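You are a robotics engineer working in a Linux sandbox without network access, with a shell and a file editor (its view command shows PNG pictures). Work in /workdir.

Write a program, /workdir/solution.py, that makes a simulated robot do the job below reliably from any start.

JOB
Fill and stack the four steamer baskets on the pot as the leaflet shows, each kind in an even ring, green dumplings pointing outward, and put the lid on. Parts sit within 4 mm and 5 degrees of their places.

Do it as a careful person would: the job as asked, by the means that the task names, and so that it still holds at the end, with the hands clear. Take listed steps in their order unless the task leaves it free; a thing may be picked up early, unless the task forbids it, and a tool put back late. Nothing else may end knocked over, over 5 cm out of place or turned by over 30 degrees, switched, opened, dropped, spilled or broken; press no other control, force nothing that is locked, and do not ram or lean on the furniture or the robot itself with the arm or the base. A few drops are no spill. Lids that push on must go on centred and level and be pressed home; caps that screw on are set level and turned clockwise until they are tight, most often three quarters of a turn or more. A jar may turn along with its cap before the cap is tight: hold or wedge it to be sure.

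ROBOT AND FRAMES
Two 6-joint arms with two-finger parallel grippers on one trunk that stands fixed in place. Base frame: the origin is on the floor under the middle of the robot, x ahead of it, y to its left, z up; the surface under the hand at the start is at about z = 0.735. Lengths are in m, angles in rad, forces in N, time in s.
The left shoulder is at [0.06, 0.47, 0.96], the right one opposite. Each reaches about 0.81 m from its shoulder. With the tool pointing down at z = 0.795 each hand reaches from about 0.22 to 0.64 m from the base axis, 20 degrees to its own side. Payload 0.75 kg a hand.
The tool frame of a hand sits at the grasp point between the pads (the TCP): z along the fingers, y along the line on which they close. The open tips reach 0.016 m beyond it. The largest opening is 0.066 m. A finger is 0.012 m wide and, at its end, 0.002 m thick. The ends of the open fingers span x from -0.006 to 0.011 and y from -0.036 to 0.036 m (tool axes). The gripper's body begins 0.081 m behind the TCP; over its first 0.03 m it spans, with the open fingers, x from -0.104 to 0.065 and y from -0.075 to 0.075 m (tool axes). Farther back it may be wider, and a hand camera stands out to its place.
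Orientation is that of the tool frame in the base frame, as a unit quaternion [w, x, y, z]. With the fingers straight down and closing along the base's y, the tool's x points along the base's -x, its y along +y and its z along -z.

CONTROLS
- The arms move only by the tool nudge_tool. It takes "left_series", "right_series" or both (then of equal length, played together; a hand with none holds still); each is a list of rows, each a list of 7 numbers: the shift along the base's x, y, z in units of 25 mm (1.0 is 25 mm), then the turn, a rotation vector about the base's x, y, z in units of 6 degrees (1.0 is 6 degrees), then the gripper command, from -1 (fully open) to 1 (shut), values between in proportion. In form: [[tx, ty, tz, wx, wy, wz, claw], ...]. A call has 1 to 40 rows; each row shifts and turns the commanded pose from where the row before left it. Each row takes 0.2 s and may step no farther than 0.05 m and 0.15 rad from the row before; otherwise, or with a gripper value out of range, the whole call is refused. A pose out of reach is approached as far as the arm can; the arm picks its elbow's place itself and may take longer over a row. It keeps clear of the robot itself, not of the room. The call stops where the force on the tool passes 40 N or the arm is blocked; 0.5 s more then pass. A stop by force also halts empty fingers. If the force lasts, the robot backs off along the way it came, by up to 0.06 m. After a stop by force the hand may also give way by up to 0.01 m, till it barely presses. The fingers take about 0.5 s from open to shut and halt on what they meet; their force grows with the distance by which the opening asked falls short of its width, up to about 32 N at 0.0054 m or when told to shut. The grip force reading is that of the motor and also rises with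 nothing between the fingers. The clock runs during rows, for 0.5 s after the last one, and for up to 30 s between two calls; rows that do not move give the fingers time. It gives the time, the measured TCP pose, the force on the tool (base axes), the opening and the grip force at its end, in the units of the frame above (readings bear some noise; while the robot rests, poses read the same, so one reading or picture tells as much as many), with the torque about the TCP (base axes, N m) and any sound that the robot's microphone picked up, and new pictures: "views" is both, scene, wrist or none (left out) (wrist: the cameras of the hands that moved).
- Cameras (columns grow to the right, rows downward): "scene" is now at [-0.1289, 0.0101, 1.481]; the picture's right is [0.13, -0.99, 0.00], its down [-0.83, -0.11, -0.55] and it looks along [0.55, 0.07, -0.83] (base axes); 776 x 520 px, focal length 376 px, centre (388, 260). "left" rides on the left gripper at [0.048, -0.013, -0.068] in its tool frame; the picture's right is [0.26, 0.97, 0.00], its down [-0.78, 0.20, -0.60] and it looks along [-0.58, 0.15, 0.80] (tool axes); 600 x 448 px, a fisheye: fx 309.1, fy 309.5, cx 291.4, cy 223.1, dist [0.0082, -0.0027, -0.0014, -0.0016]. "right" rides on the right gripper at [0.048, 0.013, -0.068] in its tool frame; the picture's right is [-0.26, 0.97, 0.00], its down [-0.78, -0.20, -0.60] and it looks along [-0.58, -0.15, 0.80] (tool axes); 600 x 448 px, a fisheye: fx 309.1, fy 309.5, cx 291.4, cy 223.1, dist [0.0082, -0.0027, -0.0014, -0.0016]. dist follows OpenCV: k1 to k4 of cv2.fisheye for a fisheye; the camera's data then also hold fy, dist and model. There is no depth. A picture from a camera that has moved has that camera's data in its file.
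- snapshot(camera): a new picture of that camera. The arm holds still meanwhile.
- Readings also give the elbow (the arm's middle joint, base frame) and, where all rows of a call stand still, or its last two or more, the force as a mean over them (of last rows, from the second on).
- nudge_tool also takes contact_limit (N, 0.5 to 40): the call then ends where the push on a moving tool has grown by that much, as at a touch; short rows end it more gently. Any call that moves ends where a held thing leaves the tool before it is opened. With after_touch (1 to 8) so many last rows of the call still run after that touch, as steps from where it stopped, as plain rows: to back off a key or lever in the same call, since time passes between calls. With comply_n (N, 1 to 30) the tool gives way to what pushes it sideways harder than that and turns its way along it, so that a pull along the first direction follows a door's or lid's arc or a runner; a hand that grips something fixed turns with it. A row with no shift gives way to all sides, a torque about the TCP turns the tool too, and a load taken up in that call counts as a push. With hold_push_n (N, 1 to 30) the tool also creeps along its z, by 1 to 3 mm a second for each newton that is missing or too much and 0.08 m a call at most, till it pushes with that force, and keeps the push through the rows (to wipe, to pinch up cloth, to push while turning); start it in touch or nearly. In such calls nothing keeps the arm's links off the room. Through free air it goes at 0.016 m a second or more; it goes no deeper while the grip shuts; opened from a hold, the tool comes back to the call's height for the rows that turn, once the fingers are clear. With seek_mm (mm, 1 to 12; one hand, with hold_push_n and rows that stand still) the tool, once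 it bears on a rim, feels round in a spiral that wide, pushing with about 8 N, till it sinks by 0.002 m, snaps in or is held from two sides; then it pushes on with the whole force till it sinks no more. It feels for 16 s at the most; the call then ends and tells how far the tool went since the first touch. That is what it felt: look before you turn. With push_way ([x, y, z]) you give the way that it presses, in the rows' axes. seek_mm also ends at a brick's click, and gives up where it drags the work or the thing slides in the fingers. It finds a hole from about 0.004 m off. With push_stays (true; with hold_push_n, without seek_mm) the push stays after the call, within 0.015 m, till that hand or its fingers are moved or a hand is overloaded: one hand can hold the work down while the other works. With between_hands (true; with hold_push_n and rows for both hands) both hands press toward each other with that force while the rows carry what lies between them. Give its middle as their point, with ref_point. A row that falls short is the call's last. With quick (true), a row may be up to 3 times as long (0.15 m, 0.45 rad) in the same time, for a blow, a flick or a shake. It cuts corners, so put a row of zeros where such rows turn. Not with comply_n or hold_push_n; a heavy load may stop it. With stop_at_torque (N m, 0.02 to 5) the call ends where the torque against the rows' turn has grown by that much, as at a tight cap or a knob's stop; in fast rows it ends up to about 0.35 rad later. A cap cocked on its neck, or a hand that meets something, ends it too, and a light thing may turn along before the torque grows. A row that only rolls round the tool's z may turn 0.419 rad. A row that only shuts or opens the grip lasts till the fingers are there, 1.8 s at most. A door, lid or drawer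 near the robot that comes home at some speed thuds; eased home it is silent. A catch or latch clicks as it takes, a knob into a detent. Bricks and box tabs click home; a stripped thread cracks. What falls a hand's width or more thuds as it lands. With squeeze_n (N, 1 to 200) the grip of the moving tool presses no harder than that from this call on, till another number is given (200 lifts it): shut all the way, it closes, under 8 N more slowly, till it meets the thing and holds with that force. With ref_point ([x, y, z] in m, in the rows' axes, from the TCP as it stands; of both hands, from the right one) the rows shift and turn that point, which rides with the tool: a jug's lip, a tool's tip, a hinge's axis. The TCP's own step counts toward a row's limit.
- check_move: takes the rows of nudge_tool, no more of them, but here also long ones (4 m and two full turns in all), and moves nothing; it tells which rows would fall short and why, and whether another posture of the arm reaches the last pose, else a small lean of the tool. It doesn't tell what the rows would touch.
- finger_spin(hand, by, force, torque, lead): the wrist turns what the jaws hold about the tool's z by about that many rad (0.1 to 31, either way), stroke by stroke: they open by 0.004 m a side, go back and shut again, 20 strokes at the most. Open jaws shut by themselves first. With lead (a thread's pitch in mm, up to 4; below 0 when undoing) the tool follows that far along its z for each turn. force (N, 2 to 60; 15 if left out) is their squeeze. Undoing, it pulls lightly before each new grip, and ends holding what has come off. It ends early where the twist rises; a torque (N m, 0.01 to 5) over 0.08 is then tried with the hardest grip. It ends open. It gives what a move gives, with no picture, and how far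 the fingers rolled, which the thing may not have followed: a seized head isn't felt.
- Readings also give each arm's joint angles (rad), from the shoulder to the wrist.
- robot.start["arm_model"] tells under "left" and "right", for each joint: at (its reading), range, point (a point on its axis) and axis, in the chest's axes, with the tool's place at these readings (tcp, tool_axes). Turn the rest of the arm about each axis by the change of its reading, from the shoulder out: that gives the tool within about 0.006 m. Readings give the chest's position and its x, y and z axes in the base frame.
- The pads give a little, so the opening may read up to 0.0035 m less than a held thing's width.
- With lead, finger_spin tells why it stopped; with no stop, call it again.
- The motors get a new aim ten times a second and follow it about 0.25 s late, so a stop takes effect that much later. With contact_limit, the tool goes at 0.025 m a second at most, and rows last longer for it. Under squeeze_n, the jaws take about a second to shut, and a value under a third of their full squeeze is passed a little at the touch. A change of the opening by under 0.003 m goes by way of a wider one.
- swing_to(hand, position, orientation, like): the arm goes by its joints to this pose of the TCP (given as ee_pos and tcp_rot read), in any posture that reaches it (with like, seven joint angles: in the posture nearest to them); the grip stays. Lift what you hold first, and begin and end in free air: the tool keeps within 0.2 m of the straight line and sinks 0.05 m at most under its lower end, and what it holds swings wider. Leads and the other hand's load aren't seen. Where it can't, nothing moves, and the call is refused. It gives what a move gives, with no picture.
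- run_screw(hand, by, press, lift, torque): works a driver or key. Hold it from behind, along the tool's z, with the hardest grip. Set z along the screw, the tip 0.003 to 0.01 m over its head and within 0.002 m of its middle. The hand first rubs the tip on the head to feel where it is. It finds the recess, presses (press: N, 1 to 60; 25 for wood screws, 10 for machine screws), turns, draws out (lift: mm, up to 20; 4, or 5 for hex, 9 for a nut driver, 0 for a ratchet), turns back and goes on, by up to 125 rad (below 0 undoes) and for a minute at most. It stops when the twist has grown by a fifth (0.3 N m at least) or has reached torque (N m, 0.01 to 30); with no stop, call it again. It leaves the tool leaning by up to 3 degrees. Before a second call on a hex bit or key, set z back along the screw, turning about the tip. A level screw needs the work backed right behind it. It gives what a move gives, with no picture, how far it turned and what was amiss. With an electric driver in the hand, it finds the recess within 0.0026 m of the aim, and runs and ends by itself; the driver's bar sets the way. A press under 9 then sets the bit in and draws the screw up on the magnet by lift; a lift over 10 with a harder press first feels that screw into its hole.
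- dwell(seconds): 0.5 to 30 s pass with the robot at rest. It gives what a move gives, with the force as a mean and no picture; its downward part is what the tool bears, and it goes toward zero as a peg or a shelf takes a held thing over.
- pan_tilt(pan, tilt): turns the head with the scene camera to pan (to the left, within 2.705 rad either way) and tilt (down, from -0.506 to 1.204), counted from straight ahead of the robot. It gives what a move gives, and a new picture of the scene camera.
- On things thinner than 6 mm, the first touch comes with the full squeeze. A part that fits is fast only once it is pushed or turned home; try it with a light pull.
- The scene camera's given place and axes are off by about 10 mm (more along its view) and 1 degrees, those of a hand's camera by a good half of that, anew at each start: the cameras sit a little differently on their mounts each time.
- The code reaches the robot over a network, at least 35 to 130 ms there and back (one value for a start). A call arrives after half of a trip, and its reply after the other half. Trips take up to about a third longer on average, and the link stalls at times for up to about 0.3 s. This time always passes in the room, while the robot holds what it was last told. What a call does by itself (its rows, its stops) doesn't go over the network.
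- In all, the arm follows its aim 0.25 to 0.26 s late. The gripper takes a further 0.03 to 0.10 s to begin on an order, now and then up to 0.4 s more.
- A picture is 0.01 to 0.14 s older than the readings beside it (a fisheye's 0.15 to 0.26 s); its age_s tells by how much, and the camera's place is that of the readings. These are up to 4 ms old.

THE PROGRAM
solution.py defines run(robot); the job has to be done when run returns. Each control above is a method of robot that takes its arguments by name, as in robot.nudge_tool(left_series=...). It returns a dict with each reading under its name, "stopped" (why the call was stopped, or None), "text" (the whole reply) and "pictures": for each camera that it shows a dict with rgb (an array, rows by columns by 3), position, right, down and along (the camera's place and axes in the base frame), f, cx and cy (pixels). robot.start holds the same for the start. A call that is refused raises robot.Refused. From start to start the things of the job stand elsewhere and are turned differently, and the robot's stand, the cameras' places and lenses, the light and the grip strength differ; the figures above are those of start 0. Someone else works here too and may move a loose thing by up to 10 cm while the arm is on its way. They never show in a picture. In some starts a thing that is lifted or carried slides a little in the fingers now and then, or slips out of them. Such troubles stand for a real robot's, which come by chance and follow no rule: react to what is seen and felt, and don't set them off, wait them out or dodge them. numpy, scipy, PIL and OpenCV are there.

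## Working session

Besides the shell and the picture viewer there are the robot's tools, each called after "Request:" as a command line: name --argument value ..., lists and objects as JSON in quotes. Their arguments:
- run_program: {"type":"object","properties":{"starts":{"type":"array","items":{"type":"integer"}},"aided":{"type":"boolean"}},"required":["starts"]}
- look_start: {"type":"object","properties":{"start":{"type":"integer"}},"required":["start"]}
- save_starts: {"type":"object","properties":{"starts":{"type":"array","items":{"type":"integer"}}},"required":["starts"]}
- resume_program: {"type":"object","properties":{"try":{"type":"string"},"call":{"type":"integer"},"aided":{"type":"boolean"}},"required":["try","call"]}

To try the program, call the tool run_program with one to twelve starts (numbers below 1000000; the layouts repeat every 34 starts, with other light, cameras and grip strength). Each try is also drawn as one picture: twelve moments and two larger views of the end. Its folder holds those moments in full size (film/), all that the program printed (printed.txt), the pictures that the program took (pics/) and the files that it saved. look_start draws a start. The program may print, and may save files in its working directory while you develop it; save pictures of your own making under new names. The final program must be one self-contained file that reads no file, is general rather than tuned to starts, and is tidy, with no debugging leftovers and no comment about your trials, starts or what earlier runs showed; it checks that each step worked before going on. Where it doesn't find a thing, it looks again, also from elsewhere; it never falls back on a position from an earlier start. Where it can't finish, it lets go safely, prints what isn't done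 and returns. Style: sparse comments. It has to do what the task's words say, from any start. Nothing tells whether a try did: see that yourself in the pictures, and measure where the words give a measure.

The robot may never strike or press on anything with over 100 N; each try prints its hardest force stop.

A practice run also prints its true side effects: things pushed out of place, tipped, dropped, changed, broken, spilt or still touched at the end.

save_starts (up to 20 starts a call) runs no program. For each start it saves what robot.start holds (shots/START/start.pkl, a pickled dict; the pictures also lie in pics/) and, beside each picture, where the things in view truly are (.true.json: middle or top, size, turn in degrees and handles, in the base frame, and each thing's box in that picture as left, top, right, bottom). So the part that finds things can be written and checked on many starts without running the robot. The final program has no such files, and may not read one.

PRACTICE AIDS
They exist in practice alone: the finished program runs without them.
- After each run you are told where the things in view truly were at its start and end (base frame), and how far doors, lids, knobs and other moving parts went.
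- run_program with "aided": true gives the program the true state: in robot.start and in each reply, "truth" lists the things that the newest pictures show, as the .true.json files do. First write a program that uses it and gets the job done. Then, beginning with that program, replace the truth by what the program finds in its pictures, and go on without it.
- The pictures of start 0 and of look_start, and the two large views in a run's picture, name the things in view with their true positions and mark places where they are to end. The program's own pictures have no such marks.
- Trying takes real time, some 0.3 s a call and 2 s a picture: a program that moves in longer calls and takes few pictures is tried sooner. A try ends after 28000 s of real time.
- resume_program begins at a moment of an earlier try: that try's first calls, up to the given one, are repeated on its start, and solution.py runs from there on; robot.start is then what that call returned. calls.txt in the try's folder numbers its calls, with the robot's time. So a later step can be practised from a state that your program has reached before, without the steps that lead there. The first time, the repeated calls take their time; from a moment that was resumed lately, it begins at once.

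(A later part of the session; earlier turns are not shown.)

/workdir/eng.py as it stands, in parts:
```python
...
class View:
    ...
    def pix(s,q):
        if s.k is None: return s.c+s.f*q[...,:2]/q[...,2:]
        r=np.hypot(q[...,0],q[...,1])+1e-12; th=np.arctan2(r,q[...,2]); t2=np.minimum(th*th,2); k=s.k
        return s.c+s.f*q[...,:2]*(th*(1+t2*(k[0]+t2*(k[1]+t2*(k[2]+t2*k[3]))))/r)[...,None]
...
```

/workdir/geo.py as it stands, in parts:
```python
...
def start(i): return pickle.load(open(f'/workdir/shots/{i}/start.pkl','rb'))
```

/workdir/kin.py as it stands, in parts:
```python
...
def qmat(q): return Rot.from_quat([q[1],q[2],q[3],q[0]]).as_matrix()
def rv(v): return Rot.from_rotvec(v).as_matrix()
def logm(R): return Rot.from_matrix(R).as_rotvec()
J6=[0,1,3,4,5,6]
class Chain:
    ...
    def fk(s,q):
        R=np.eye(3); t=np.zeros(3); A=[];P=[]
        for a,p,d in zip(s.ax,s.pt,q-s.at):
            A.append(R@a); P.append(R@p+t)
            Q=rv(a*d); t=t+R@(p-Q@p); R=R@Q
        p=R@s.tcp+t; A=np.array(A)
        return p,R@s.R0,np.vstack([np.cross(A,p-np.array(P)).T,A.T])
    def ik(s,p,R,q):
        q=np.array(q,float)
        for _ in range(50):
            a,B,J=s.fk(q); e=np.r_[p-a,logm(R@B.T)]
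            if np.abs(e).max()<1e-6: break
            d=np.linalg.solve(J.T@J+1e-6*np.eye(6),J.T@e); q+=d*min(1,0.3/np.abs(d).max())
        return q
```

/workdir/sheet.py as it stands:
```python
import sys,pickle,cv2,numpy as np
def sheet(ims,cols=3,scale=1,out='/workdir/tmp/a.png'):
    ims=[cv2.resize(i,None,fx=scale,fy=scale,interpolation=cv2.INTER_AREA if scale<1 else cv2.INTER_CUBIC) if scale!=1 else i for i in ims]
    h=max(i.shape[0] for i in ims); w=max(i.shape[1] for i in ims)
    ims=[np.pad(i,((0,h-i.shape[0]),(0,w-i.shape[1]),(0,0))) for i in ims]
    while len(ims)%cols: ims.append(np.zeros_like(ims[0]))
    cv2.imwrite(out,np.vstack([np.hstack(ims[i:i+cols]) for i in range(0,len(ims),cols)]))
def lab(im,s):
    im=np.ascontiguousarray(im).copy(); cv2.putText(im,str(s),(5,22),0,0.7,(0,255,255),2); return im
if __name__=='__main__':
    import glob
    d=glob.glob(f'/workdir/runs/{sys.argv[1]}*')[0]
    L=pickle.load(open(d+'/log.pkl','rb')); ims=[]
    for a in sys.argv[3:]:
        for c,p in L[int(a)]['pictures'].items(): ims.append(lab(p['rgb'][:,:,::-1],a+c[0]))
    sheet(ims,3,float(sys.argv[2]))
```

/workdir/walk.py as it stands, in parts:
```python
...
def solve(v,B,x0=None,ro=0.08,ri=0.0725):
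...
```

```bash
cd /workdir; cat > walk3.py <<'E'
from eng import *
from geo import start
for s in (5,11,12):
    st=start(s); L=pickle.load(open(f'runs/008_start{s}/log.pkl','rb')); ch=Chain(st,'left')
    p=np.array(st['left_ee_pos']); R=qmat(st['left_tcp_rot']); qp=np.array(st['left_joint angles'])[J6]; E=[];D=[]
    for o in L:
        if o['side']!='left': continue
        p=p+o['d']; R=rv(o['wv'])@R; q=np.array(o['left_joint angles'])[J6]
        J=ch.fk(q)[2]; e=np.linalg.solve(J,np.r_[p-o['left_ee_pos'],logm(R@qmat(o['left_tcp_rot']).T)])
        E.append(e*1000);D.append((q-qp)*1000); qp=q
        if s==5 and len(E)<22: print(E[-1].round(0),D[-1].round(0), o['left_force'])
    E=np.array(E)[1:];D=np.array(D)[1:]
    for j in range(6):
        a=E[D[:,j]>3,j];b=E[D[:,j]<-3,j]
        print(s,j,'+ %.1f %.1f (%d)  - %.1f %.1f (%d)'%(a.mean(),a.std(),len(a),b.mean(),b.std(),len(b)))
E
python3 walk3.py
```

```text
[  8.  -0.  17. -14. -17.   9.] [-538. -982. 1389.    3. -410. -538.] [5.5, -3.6, 0.6]
[  6.  17.  -4. -21. -25.   9.] [  -5.  363. -192.    5. -178. -500.] [-3.9, 1.9, -0.6]
[  7.  17.   7. -24. -23.  13.] [-22.  14.   2.  -7. -38. -25.] [0.7, 0.2, 3.4]
[  7.  16.  -5. -21. -17.  14.] [ 20.  42. -61.  -5.  42.  23.] [-4.8, 2.7, -0.6]
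[  6.   1.  -2. -22. -19.  17.] [ 0.  0. -5.  4. 12. -4.] [-2.2, 0.4, -3.2]
[  9.  -9.  19. -25. -30.  24.] [  0. -69.  75.   0. -21.   2.] [6.2, -3.5, 0.5]
[ 10.   6.  14. -26. -26.  19.] [ -8.   0.  10.   0. -24.   0.] [3.5, -0.8, 1.8]
[  9.  19.  -7. -25. -13.  23.] [ 33.  30. -33.  -4.  12.  26.] [-5.8, 2.7, -1.5]
[  7.   1.  -4. -22. -13.  18.] [ 0. -2. -7.  0. 28.  4.] [-0.6, 1.4, -2.1]
[  7.  -8.  -1. -20. -20.  17.] [-16. -15.  -7.   0.  21. -16.] [0.2, -0.7, -3.7]
[  7.  15.   0. -20. -26.  10.] [-29.  17. -33.   2. -14. -24.] [-4.5, 1.8, -0.5]
[  8.  -2.  12. -21. -14.  16.] [45.  2.  9.  0.  0. 31.] [3.2, -2.0, -0.6]
[  7.   8.  11. -22. -18.  19.] [ 0. -2.  1.  2.  0.  2.] [3.1, -0.9, 1.6]
[  7.   9.   0. -19. -18.  10.] [-35.   2.  -1.  -4.  15. -23.] [-4.7, 2.0, -1.0]
[ 12. -16.  20. -21. -27.  22.] [ 19.  -7.  54.   4. -43.   7.] [6.6, -2.6, -0.9]
[ 11. -10.  11. -23. -10.  15.] [  0. -44.  14.  -2.   3.  11.] [5.7, -3.0, -1.2]
[  3. -20.  44.   1. -70.  -7.] [   60.   108.  -332.    21.   269. -2138.] [-5.4, 3.4, -1.1]
[ -1. -21.  35.   1. -66.   1.] [-166.  -85.  395.  -23. -337.    6.] [5.8, -3.0, -0.9]
[  1.  -2.  18.   1. -58.  -1.] [-40.  19. -65.   4.  28. -36.] [-5.4, 2.0, -0.4]
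[ -0. -14.  36.  -8. -66.   5.] [ 347.   -3. -218.   -9.  239.  379.] [-4.6, 4.0, -2.4]
[  7. -11.  32. -18. -68.  16.] [-239.  153.  -25.   -3. -122.  452.] [-6.8, 2.6, 0.3]
5 0 + 7.4 4.9 (11)  - 1.8 8.9 (14)
5 1 + 7.5 11.7 (13)  - -16.0 5.9 (12)
5 2 + 20.2 11.6 (12)  - 7.7 16.1 (16)
5 3 + -5.5 16.3 (12)  - -13.0 13.8 (10)
5 4 + -26.3 21.6 (16)  - -30.3 19.2 (13)
5 5 + 12.0 11.3 (16)  - 2.1 13.7 (12)
11 0 + 8.9 5.1 (11)  - 1.8 8.2 (13)
11 1 + 4.8 10.7 (12)  - -17.0 9.0 (14)
11 2 + 17.8 10.7 (13)  - 6.7 14.8 (14)
11 3 + -4.1 14.1 (7)  - -7.8 16.9 (6)
11 4 + -22.8 17.9 (16)  - -26.2 16.1 (14)
11 5 + 12.5 9.5 (13)  - 4.7 12.8 (14)
12 0 + 9.3 4.2 (12)  - 2.4 7.3 (12)
12 1 + 11.2 10.7 (14)  - -14.8 8.1 (11)
12 2 + 14.9 16.1 (9)  - 1.8 16.7 (15)
12 3 + -8.3 12.2 (9)  - -9.7 17.1 (10)
12 4 + -22.6 19.4 (17)  - -26.1 17.7 (14)
12 5 + 14.4 9.7 (14)  - 5.6 14.1 (12)
```

```bash
cd /workdir; cat > walk3.py <<'E'
from eng import *
from geo import start
from scipy.optimize import least_squares
for s in (5,11,12):
    st=start(s); L=[o for o in pickle.load(open(f'runs/008_start{s}/log.pkl','rb')) if o['side']=='left']; ch=Chain(st,'left')
    Q=np.array([st['left_joint angles']]+[o['left_joint angles'] for o in L])[:,J6]; Js=[ch.fk(q)[2] for q in Q[1:]]
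    def errs(x):
        p=np.array(st['left_ee_pos'])+x[:3]; R=rv(x[3:6])@qmat(st['left_tcp_rot']); E=[]
        for o,J in zip(L,Js):
            p=p+o['d']; R=rv(o['wv'])@R
            E.append(np.linalg.solve(J,np.r_[p-o['left_ee_pos'],logm(R@qmat(o['left_tcp_rot']).T)]))
        return np.array(E)
    D=np.diff(Q,axis=0); m=np.abs(D)>0.006
    def f(x): return np.r_[((errs(x)-x[6:12]*np.sign(D)-x[12:18])*m).ravel()*1000,x[12:18]*100]
    z=least_squares(f,np.zeros(18),loss='soft_l1'); x=z.x
    r=(errs(x)-x[6:12]*np.sign(D)-x[12:18])*1000
    print(s,'off',x[:6]*1000,'R0',logm(qmat(st['left_tcp_rot'])@np.diag([-1,1,-1]))*1000,'\n b',x[6:12]*1000,'sag',x[12:]*1000,'\n rms',[round(r[m[:,j],j].std(),1) for j in range(6)])
    if s==5:
        for e,d in zip(errs(x),D): print((e*1000).round(0),(d*1000).round(0))
E
python3 walk3.py; python3 - <<'E'
import pickle
L=pickle.load(open('/workdir/runs/008_start5/log.pkl','rb')); print(L[-1]['text'])
E
```

```text
5 off [  4.0497   1.1615  14.1389 -19.6702 -13.2661   8.761 ] R0 [15.9995  9.9997 -5.9998] 
 b [ 1.3676 12.5332  7.6864  1.461   2.67    3.8486] sag [ -7.6729 -12.1901 -24.1302   0.5925  11.3059  -0.426 ] 
 rms [np.float64(2.4), np.float64(4.9), np.float64(4.2), np.float64(2.4), np.float64(4.0), np.float64(3.3)]
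[ -9. -13. -18.  -2.  10.  -1.] [-538. -982. 1389.    3. -410. -538.]
[-11.   1. -33.   1.   6.  -7.] [  -5.  363. -192.    5. -178. -500.]
[-10.   2. -21.  -2.   9.  -4.] [-22.  14.   2.  -7. -38. -25.]
[ -9.   1. -33.   0.  13.  -2.] [ 20.  42. -61.  -5.  42.  23.]
[-10. -14. -31.  -1.  11.   2.] [ 0.  0. -5.  4. 12. -4.]
[ -8. -24. -10.  -3.   1.   8.] [  0. -69.  75.   0. -21.   2.]
[ -7. -10. -15.  -4.   6.   2.] [ -8.   0.  10.   0. -24.   0.]
[ -8.   3. -34.  -4.  17.   6.] [ 33.  30. -33.  -4.  12.  26.]
[-10. -14. -32.  -1.  17.   3.] [ 0. -2. -7.  0. 28.  4.]
[-10. -22. -31.   1.  11.   1.] [-16. -15.  -7.   0.  21. -16.]
[-10.   2. -30.   2.   5.  -6.] [-29.  17. -33.   2. -14. -24.]
[ -9. -16. -17.   0.  16.   1.] [45.  2.  9.  0.  0. 31.]
[-10.  -7. -18.  -1.  12.   4.] [ 0. -2.  1.  2.  0.  2.]
[-10.  -5. -30.   2.  13.  -5.] [-35.   2.  -1.  -4.  15. -23.]
[ -6. -32.  -7.   0.   4.   6.] [ 19.  -7.  54.   4. -43.   7.]
[ -6. -25. -19.  -1.  21.  -2.] [  0. -44.  14.  -2.   3.  11.]
[ -4.  -1. -32.   1.  10.  -4.] [   60.   108.  -332.    21.   269. -2138.]
[ -8. -17. -23.   1.  11.   2.] [-166.  -85.  395.  -23. -337.    6.]
[ -5.   5. -43.   1.  21.   2.] [-40.  19. -65.   4.  28. -36.]
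[-13.   0. -32.   0.  10.  -1.] [ 347.   -3. -218.   -9.  239.  379.]
[ -7.  -4. -27.   1.   1.   5.] [-239.  153.  -25.   -3. -122.  452.]
[ -6. -19. -20.  -0.  14.   9.] [ -72. -174.   79.    8.   80.   87.]
[ -4. -15. -18.   0.   9.   7.] [  89. -154.  189.  -10.  -28.  508.]
[ -5.  -2. -28.  -1.   8.   5.] [ 84.   9. -39.  -4.  32. 757.]
[ -7.  -2. -32.  -2.  15.   7.] [  93.  319. -365.    9.   40.  382.]
[ -9. -27. -15.   6.  12.  -6.] [-353. -117.  196.   14.  -63. -743.]
[ -5.   1. -37.  -2.  21.   0.] [ 269.   88. -225.  -28.  119. 1150.]
[ -6.  -3. -17.   3.  16.   0.] [   2.   82.   29.   14. -119.  154.]
[ -6. -33. -10.   2.  10.  -2.] [  10.  -23.   84.    9.  -19. -173.]
[ -7. -29. -12.  -5.  14.   3.] [  -5. -194.  346.  -33. -157. 1578.]
[-12. -28. -26.   5.  14.  -9.] [-163. -105.  -28.   31.  119. -288.]
[-14.  -5. -28.   2.  16.  -3.] [ -14.  163. -314.    7.  118.  -81.]
11 off [  0.6945  -3.9567   6.6318 -17.8957 -13.0077  -9.6082] R0 [15.9995  9.9997 -5.9998] 
 b [1.5807 9.9238 8.0438 2.025  2.6654 2.2231] sag [ 7.6348 -9.1599 -5.2543  1.1629 -7.7687 -1.9264] 
 rms [np.float64(2.7), np.float64(3.5), np.float64(4.2), np.float64(1.9), np.float64(3.7), np.float64(3.8)]
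12 off [ -0.5742  -0.9047  12.3234 -21.608  -10.2367  -4.6954] R0 [15.9996  5.9998 -5.9998] 
 b [ 2.1996 12.7151  7.9181  1.5598  2.464   3.0519] sag [  2.1025 -17.2573 -13.6346   0.6956   6.8346  -2.023 ] 
 rms [np.float64(1.4), np.float64(2.5), np.float64(2.4), np.float64(3.0), np.float64(2.6), np.float64(3.2)]
t: 71.8
left_ee_pos: [0.4661, 0.3063, 0.988]
left_tcp_rot: [-0.001, 0.717, -0.697, 0.011]
left_force: [-6.7, 2.1, -2.3]
left_wrist_torque: [-0.03, -0.13, -0.02]
left_gripper_width: 0.066
left_grip_force: 0.0
left_joint angles: [0.38, 0.269, 0.0, 1.456, 0.007, 1.396, 1.977]
left_elbow: [0.1871, 0.419, 1.233]
right_ee_pos: [0.3623, -0.302, 1.0021]
right_tcp_rot: [0.0, 0.001, 1.0, -0.003]
right_force: [-0.2, 1.0, -0.2]
right_wrist_torque: [0.02, -0.01, -0.02]
right_gripper_width: 0.066
right_grip_force: 0.1
right_joint angles: [0.511, -0.023, 0.0, 1.794, -0.007, 1.375, 0.511]
right_elbow: [0.1059, -0.4438, 1.2611]
left joints allow a turn about the tool's z of: [4.887, -1.047]
chest position: [-0.0001, 0.0, 0.96]
chest axes: [[1.0, 0.0, 0.0], [0.0, 1.0, 0.0], [0.0, 0.0, 1.0]]
head pan, tilt: [0.122, 0.925]
```

```bash
cd /workdir; python3 - <<'E'
from eng import *
L=pickle.load(open('runs/005_start0/log.pkl','rb')); ims=[]
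for i in range(87,93):
    o=L[i]; print(i,o['right_gripper_width'])
    im=o['pictures']['right']['rgb'][:,:,::-1]; ims.append(lab((255*(im/255.)**0.5).astype(np.uint8),i))
sheet(ims,3)
L=pickle.load(open('runs/006_start0/log.pkl','rb')); ims=[]
for i in (2,4):
    for c,p in L[i]['pictures'].items(): ims.append(lab((255*(p['rgb'][:,:,::-1]/255.)**0.5).astype(np.uint8),f'{i}{c}'))
sheet(ims,2,1.4,out='tmp/b.png')
E
```

```text
87 0.066
88 0.0499
89 0.033
90 0.0169
91 0.006
92 0.0
```

View /workdir/tmp/a.png

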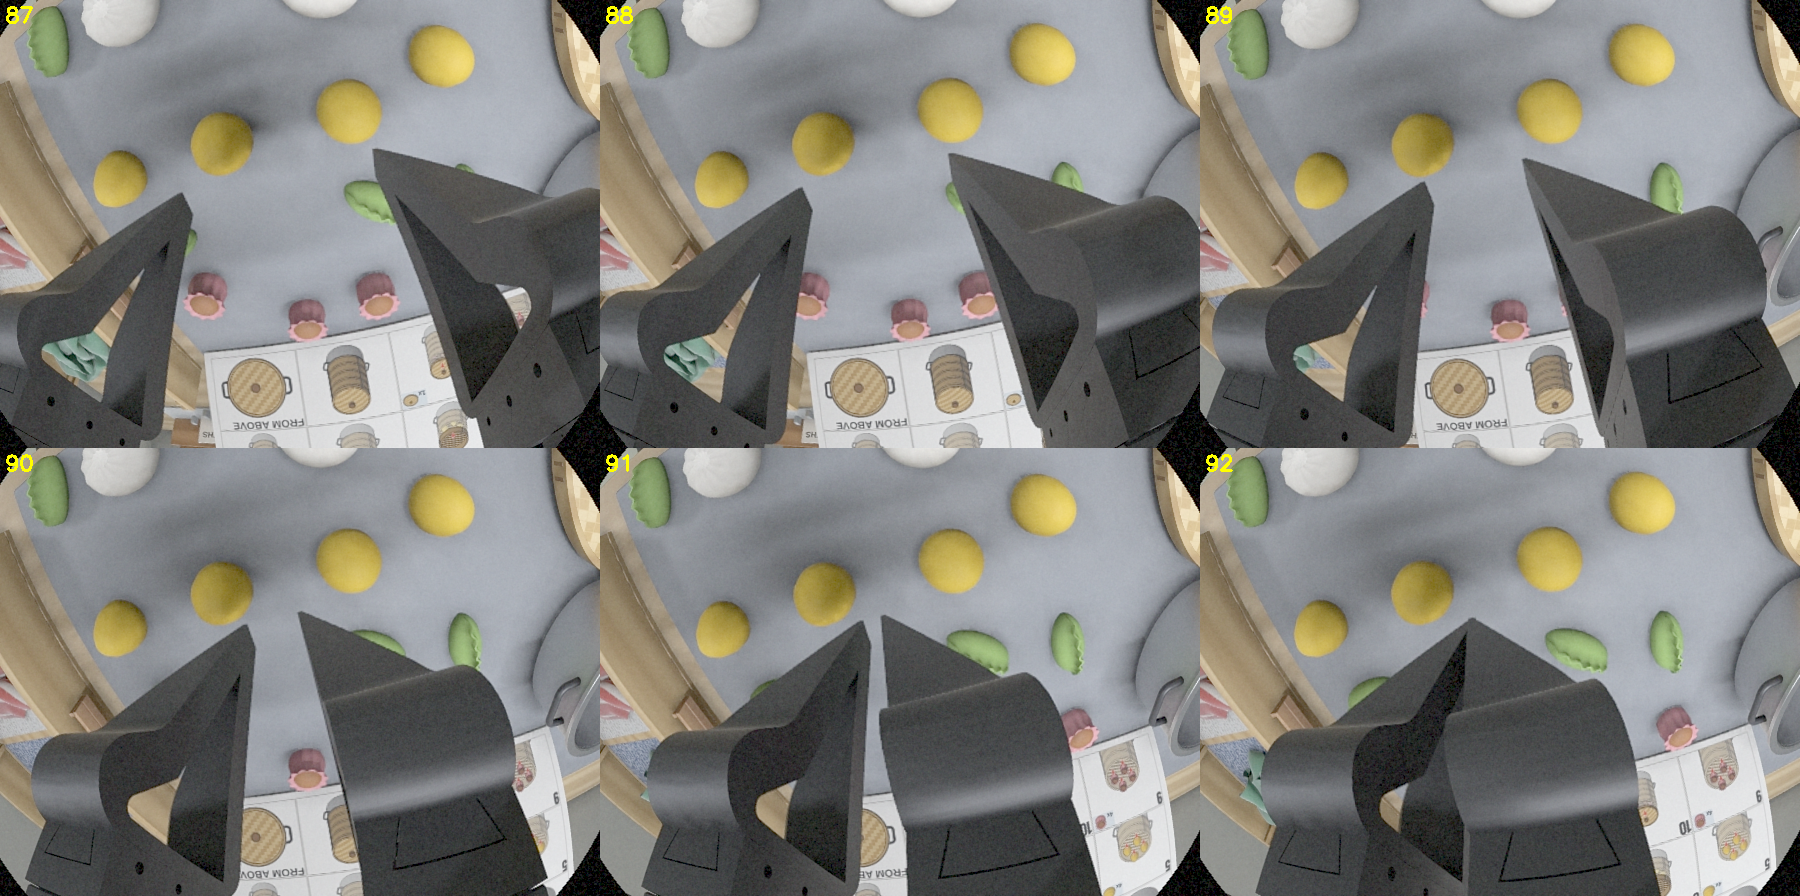

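View /workdir/tmp/b.png

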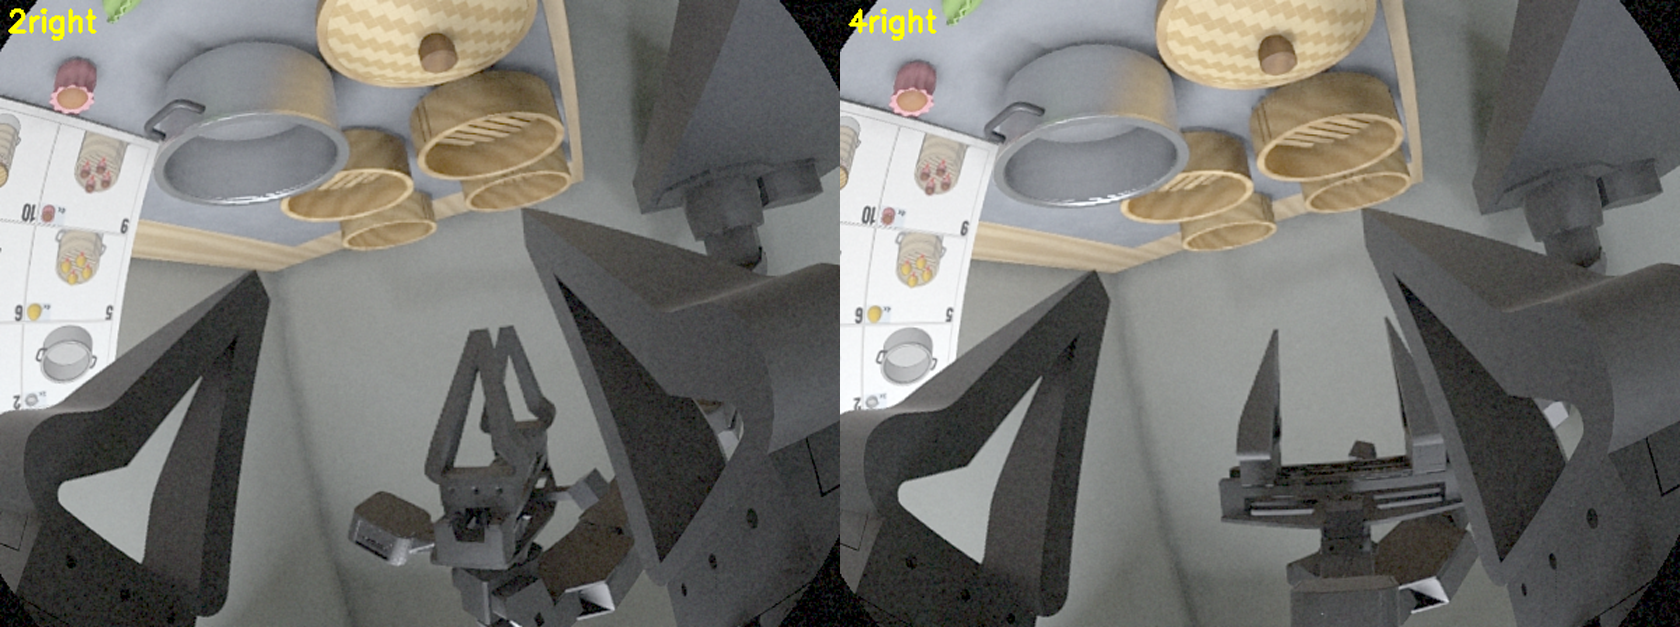

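```bash
cd /workdir; cat > fing.py <<'E'
from eng import *
from scipy.optimize import least_squares
L=pickle.load(open('runs/005_start0/log.pkl','rb'))
V=[View(L[i]['pictures']['right']) for i in range(87,93)]; W=[L[i]['right_gripper_width'] for i in range(87,93)]
o=L[87]; Rt=qmat(o['right_tcp_rot']); c0=Rt.T@(V[0].pos-o['right_ee_pos']); Rc=Rt.T@V[0].R
def tri(obs,sg):
    def f(P): return np.concatenate([V[0].pix((P+[0,sg*W[k]/2,0]-c0)@Rc)-uv for k,uv in obs.items()])
    z=least_squares(f,[0,0,0.0],x_scale=0.001); return z.x*1000,np.abs(z.fun).max().round(1)
if __name__=='__main__':
    print(c0)
    print('tipR',tri({0:(374,149),1:(349,154),2:(323,158),3:(299,163),4:(282,167)},1))
    print('tipL',tri({0:(182,193),1:(202,187),2:(224,182),3:(247,177),4:(262,173)},-1))
    print('tipL-x',tri({0:(192,214),1:(212,210),2:(234,205),3:(255,200)},-1))
    print('kneeR',tri({0:(471,222),2:(367,243),3:(324,255),4:(280,262)},1))
    print('kneeRout',tri({2:(485,213),3:(446,219),4:(412,225),5:(389,232)},1))
    print('kneeLin',tri({0:(88,290),1:(112,287),2:(143,283),3:(174,280),4:(197,277)},-1))
    print('baseL',tri({0:(157,430),1:(183,436),2:(211,440)},-1))
    print('holeL',tri({0:(50,401),1:(74,407),2:(104,414),3:(140,420),4:(167,424)},-1))
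    print('holeR',tri({0:(537,370),1:(487,389),2:(425,408)},1))
    ims=[]
    for k in (0,2,4):
        im=(255*(V[k].rgb[:,:,::-1]/255.)**0.45).astype(np.uint8); ims.append(im[120:448])
    sheet(ims,1,2.0)
E
python3 fing.py
```

```text
[ 0.0486  0.0128 -0.0695]
tipR (array([ 6.4867, -4.509 , 20.4187]), np.float64(1.4))
tipL (array([ 6.6739, -5.4118, 20.7048]), np.float64(1.1))
tipL-x (array([-2.3142, -5.2788, 19.9395]), np.float64(0.9))
kneeR (array([ 17.2709,   0.121 , -35.1151]), np.float64(6.0))
kneeRout (array([ 17.6017,  20.3579, -33.7611]), np.float64(3.3))
kneeLin (array([ 14.3296, -11.2446, -31.188 ]), np.float64(2.4))
baseL (array([-20.9108,  -9.099 , -51.5498]), np.float64(2.9))
holeL (array([ 11.0008, -12.3528, -58.0078]), np.float64(1.2))
holeR (array([  8.7799,   2.766 , -57.9811]), np.float64(0.5))
```

View /workdir/tmp/a.png

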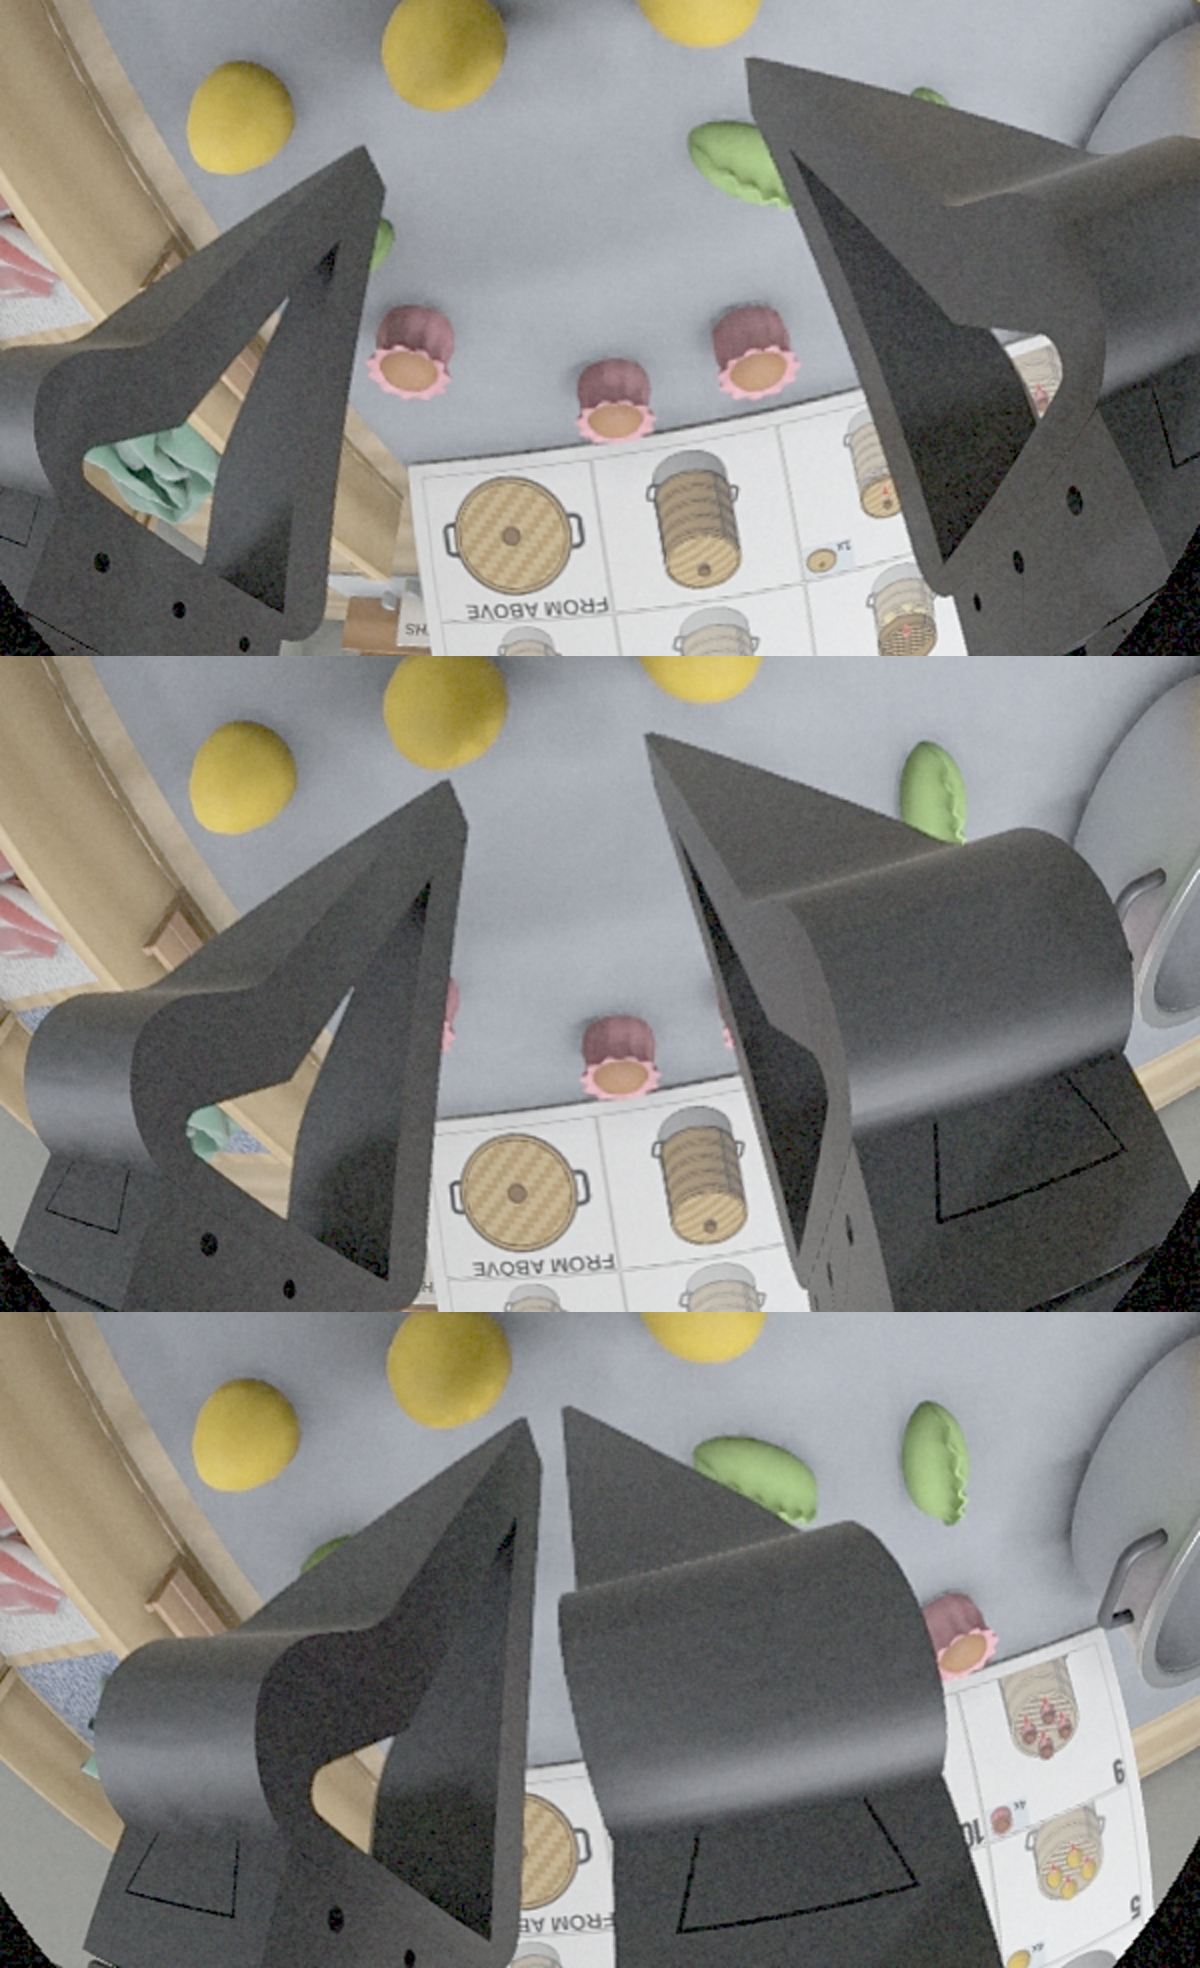

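```bash
cd /workdir; python3 - <<'E'
from eng import *
from geo import start
sheet([lab(start(i)['pictures']['scene']['rgb'][:,:,::-1],i) for i in (0,20,9,24)],2,1.1)
s=start(0); print(s['arm_model']['left']['range'])
E
```

```text
[[-3.05433, 3.05433], [-1.81514, 1.22173], [0.0, 0.0], [0.03491, 3.10669], [-3.05433, 3.05433], [-1.8326, 2.19911], [-3.05433, 3.05433]]
```

View /workdir/tmp/a.png

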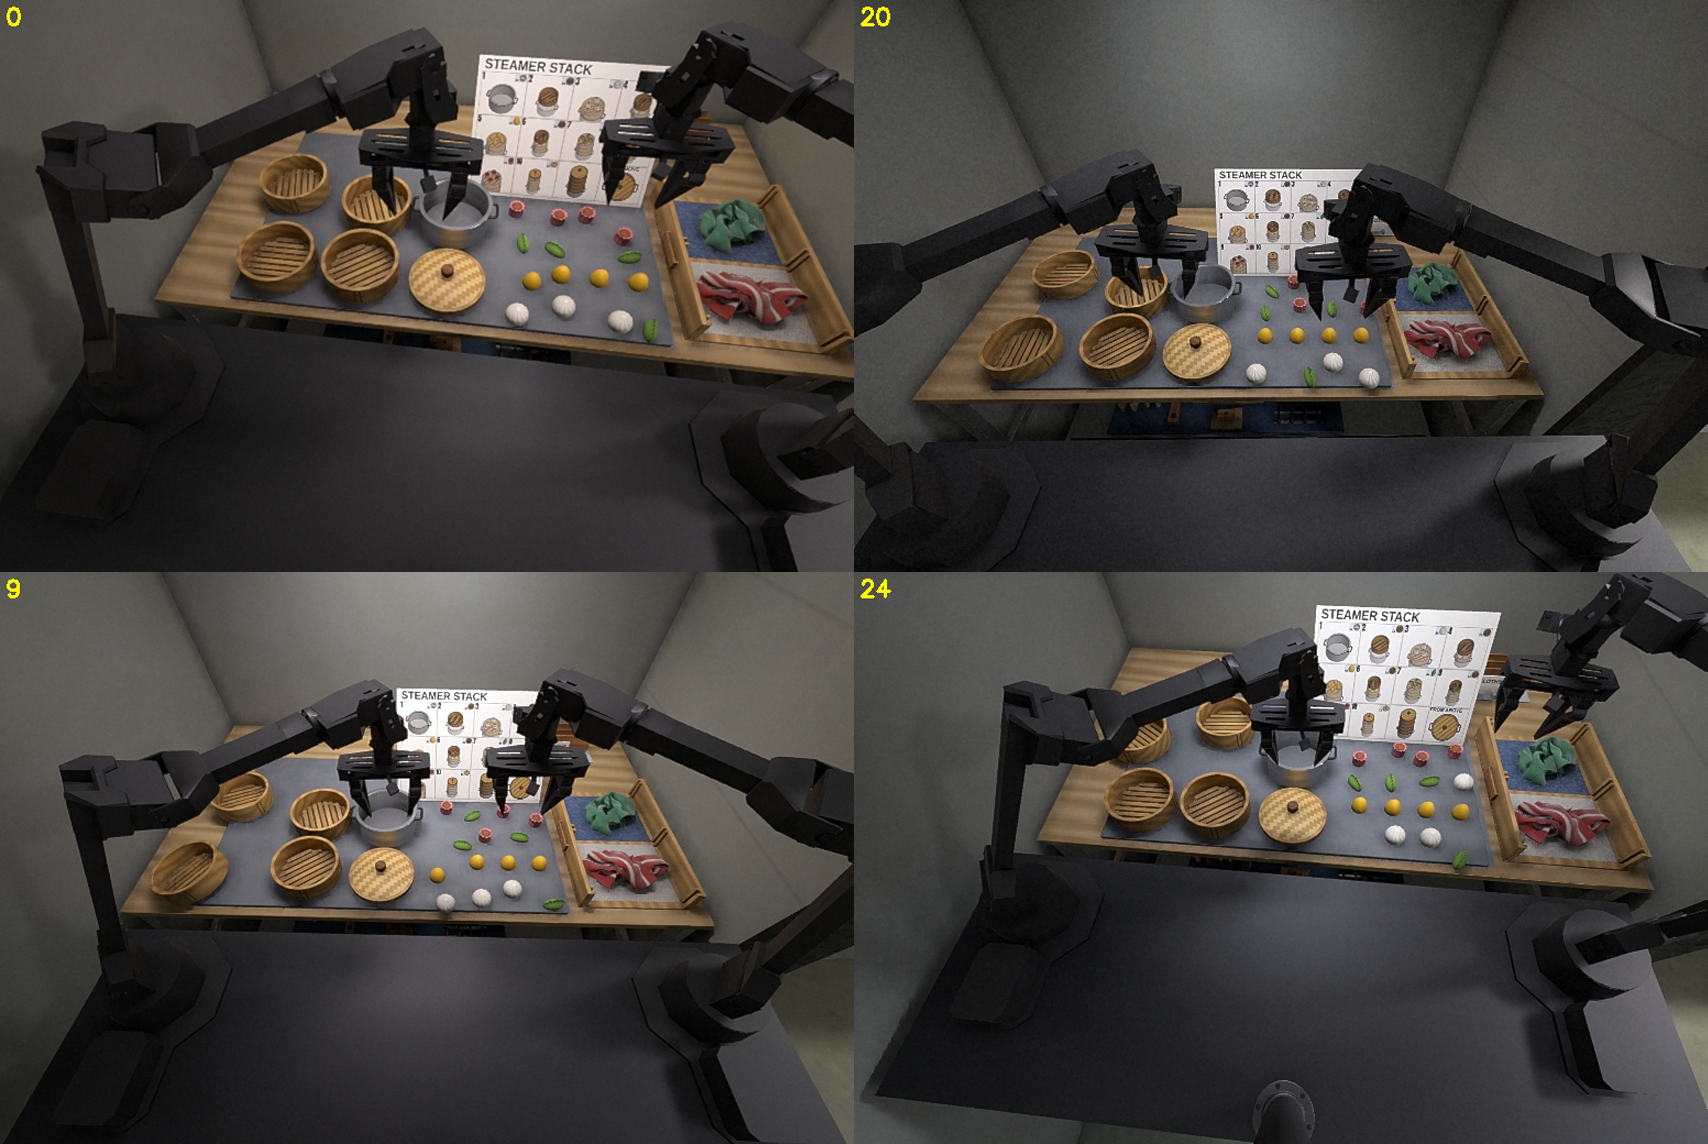

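```bash
cd /workdir; cat > walk4.py <<'E'
from eng import *
from geo import start
from scipy.optimize import least_squares
W=pickle.load(open('tmp/walk.pkl','rb'))
L=pickle.load(open('runs/008_start5/log.pkl','rb')); print({k:v for k,v in L[-1]['pictures']['left'].items() if k!='rgb'}); print(start(5)['arm_model']['left'], start(5)['chest axes'])
for s,res in W.items():
    ch=Chain(start(s),'left'); c0=np.mean([r['Rt'].T@(r['pos']-r['p']) for r in res],0); R0=Rot.from_matrix([r['Rt'].T@r['R'] for r in res]).mean().as_matrix()
    for mode in ('q','q+p','tcp','cam'):
        for r in res:
            q=r['j'].copy()
            if mode=='q+p':
                p,R,J=ch.fk(q); J=J[:3]; q=q+J.T@np.linalg.solve(J@J.T+0.1**2*np.eye(3),r['p']-p)
            if mode=='tcp': q=ch.ik(r['p'],r['Rt'],q)
            if mode=='cam': Rt=r['R']@R0.T; q=ch.ik(r['pos']-Rt@c0,Rt,q)
            r['q']=q
        def f(x):
            o=[]
            for r in res:
                p,R,J=ch.fk(r['q']+x[:6]); p=p+x[12:15]+R@(c0+x[6:9]); R=R@rv(x[9:12])@R0
                o.append(np.r_[(r['pos']+r['x'][:3]-p)/0.0003,logm(rv(r['x'][3:6])@r['R']@R.T)/0.002])
            return np.r_[np.ravel(o),x/np.r_[[0.05]*6,[0.006]*3,[0.012]*3,[0.005]*3]]
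        z=least_squares(f,np.zeros(15),x_scale=0.01); e=z.fun[:-15].reshape(-1,6)
        print(s,mode,'rms',(e[:,:3].std(0)*0.3).round(2),np.degrees(e[:,3:].std(0)*0.002).round(2))
E
python3 walk4.py
```

```text
{'position': array([0.4779, 0.2601, 1.0566]), 'right': array([-0.9591, -0.2828, -0.0139]), 'down': array([-0.2378,  0.7779,  0.5817]), 'along': array([-0.1537,  0.5612, -0.8134]), 'f': 309.1, 'cx': 291.4, 'cy': 223.1, 'fy': 309.5, 'dist': array([ 0.0082, -0.0027, -0.0014, -0.0016]), 'model': 'fisheye', 'age_s': 0.216}
{'at': [1.01386, 0.83497, 0.0, 0.53337, 0.00087, 1.79333, 1.00775], 'range': [[-3.05433, 3.05433], [-1.81514, 1.22173], [0.0, 0.0], [0.03491, 3.10669], [-3.05433, 3.05433], [-1.8326, 2.19911], [-3.05433, 3.05433]], 'point': [[0.06, 0.47, -0.0481], [0.06, 0.47, 0.0], [0.06, 0.47, 0.0], [0.1987, 0.2473, 0.1572], [0.3023, 0.081, 0.1974], [0.354, -0.0022, 0.2175], [0.3528, -0.0004, 0.1128]], 'axis': [[0.0, 0.0, -1.0], [0.8489, 0.5286, 0.0], [0.0, 0.0, 0.0], [0.8489, 0.5286, 0.0], [-0.5178, 0.8315, -0.2011], [0.849, 0.5285, -0.0009], [0.0113, -0.0166, 0.9998]], 'slides': [False, False, False, False, False, False, False], 'tcp': [0.3518, 0.0011, 0.0178], 'tool_axes': [[-0.9999, 0.0053, 0.0106], [0.0055, 0.9998, 0.0165], [-0.0105, 0.0166, -0.9998]]} [[1.0, 0.0, 0.0], [0.0, 1.0, 0.0], [0.0, 0.0, 1.0]]
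5 q rms [0.33 0.45 0.5 ] [0.1  0.1  0.11]
5 q+p rms [0.32 0.38 0.37] [0.08 0.09 0.11]
5 tcp rms [0.33 0.38 0.37] [0.09 0.1  0.11]
5 cam rms [0.37 0.37 0.37] [0.07 0.08 0.1 ]
11 q rms [0.36 0.35 0.4 ] [0.1 0.1 0.1]
11 q+p rms [0.32 0.38 0.31] [0.09 0.1  0.1 ]
11 tcp rms [0.32 0.39 0.32] [0.1 0.1 0.1]
11 cam rms [0.31 0.39 0.3 ] [0.09 0.1  0.08]
12 q rms [0.4  0.38 0.35] [0.07 0.1  0.11]
12 q+p rms [0.31 0.32 0.26] [0.06 0.08 0.12]
12 tcp rms [0.31 0.33 0.26] [0.07 0.09 0.12]
12 cam rms [0.34 0.35 0.28] [0.06 0.07 0.12]
```

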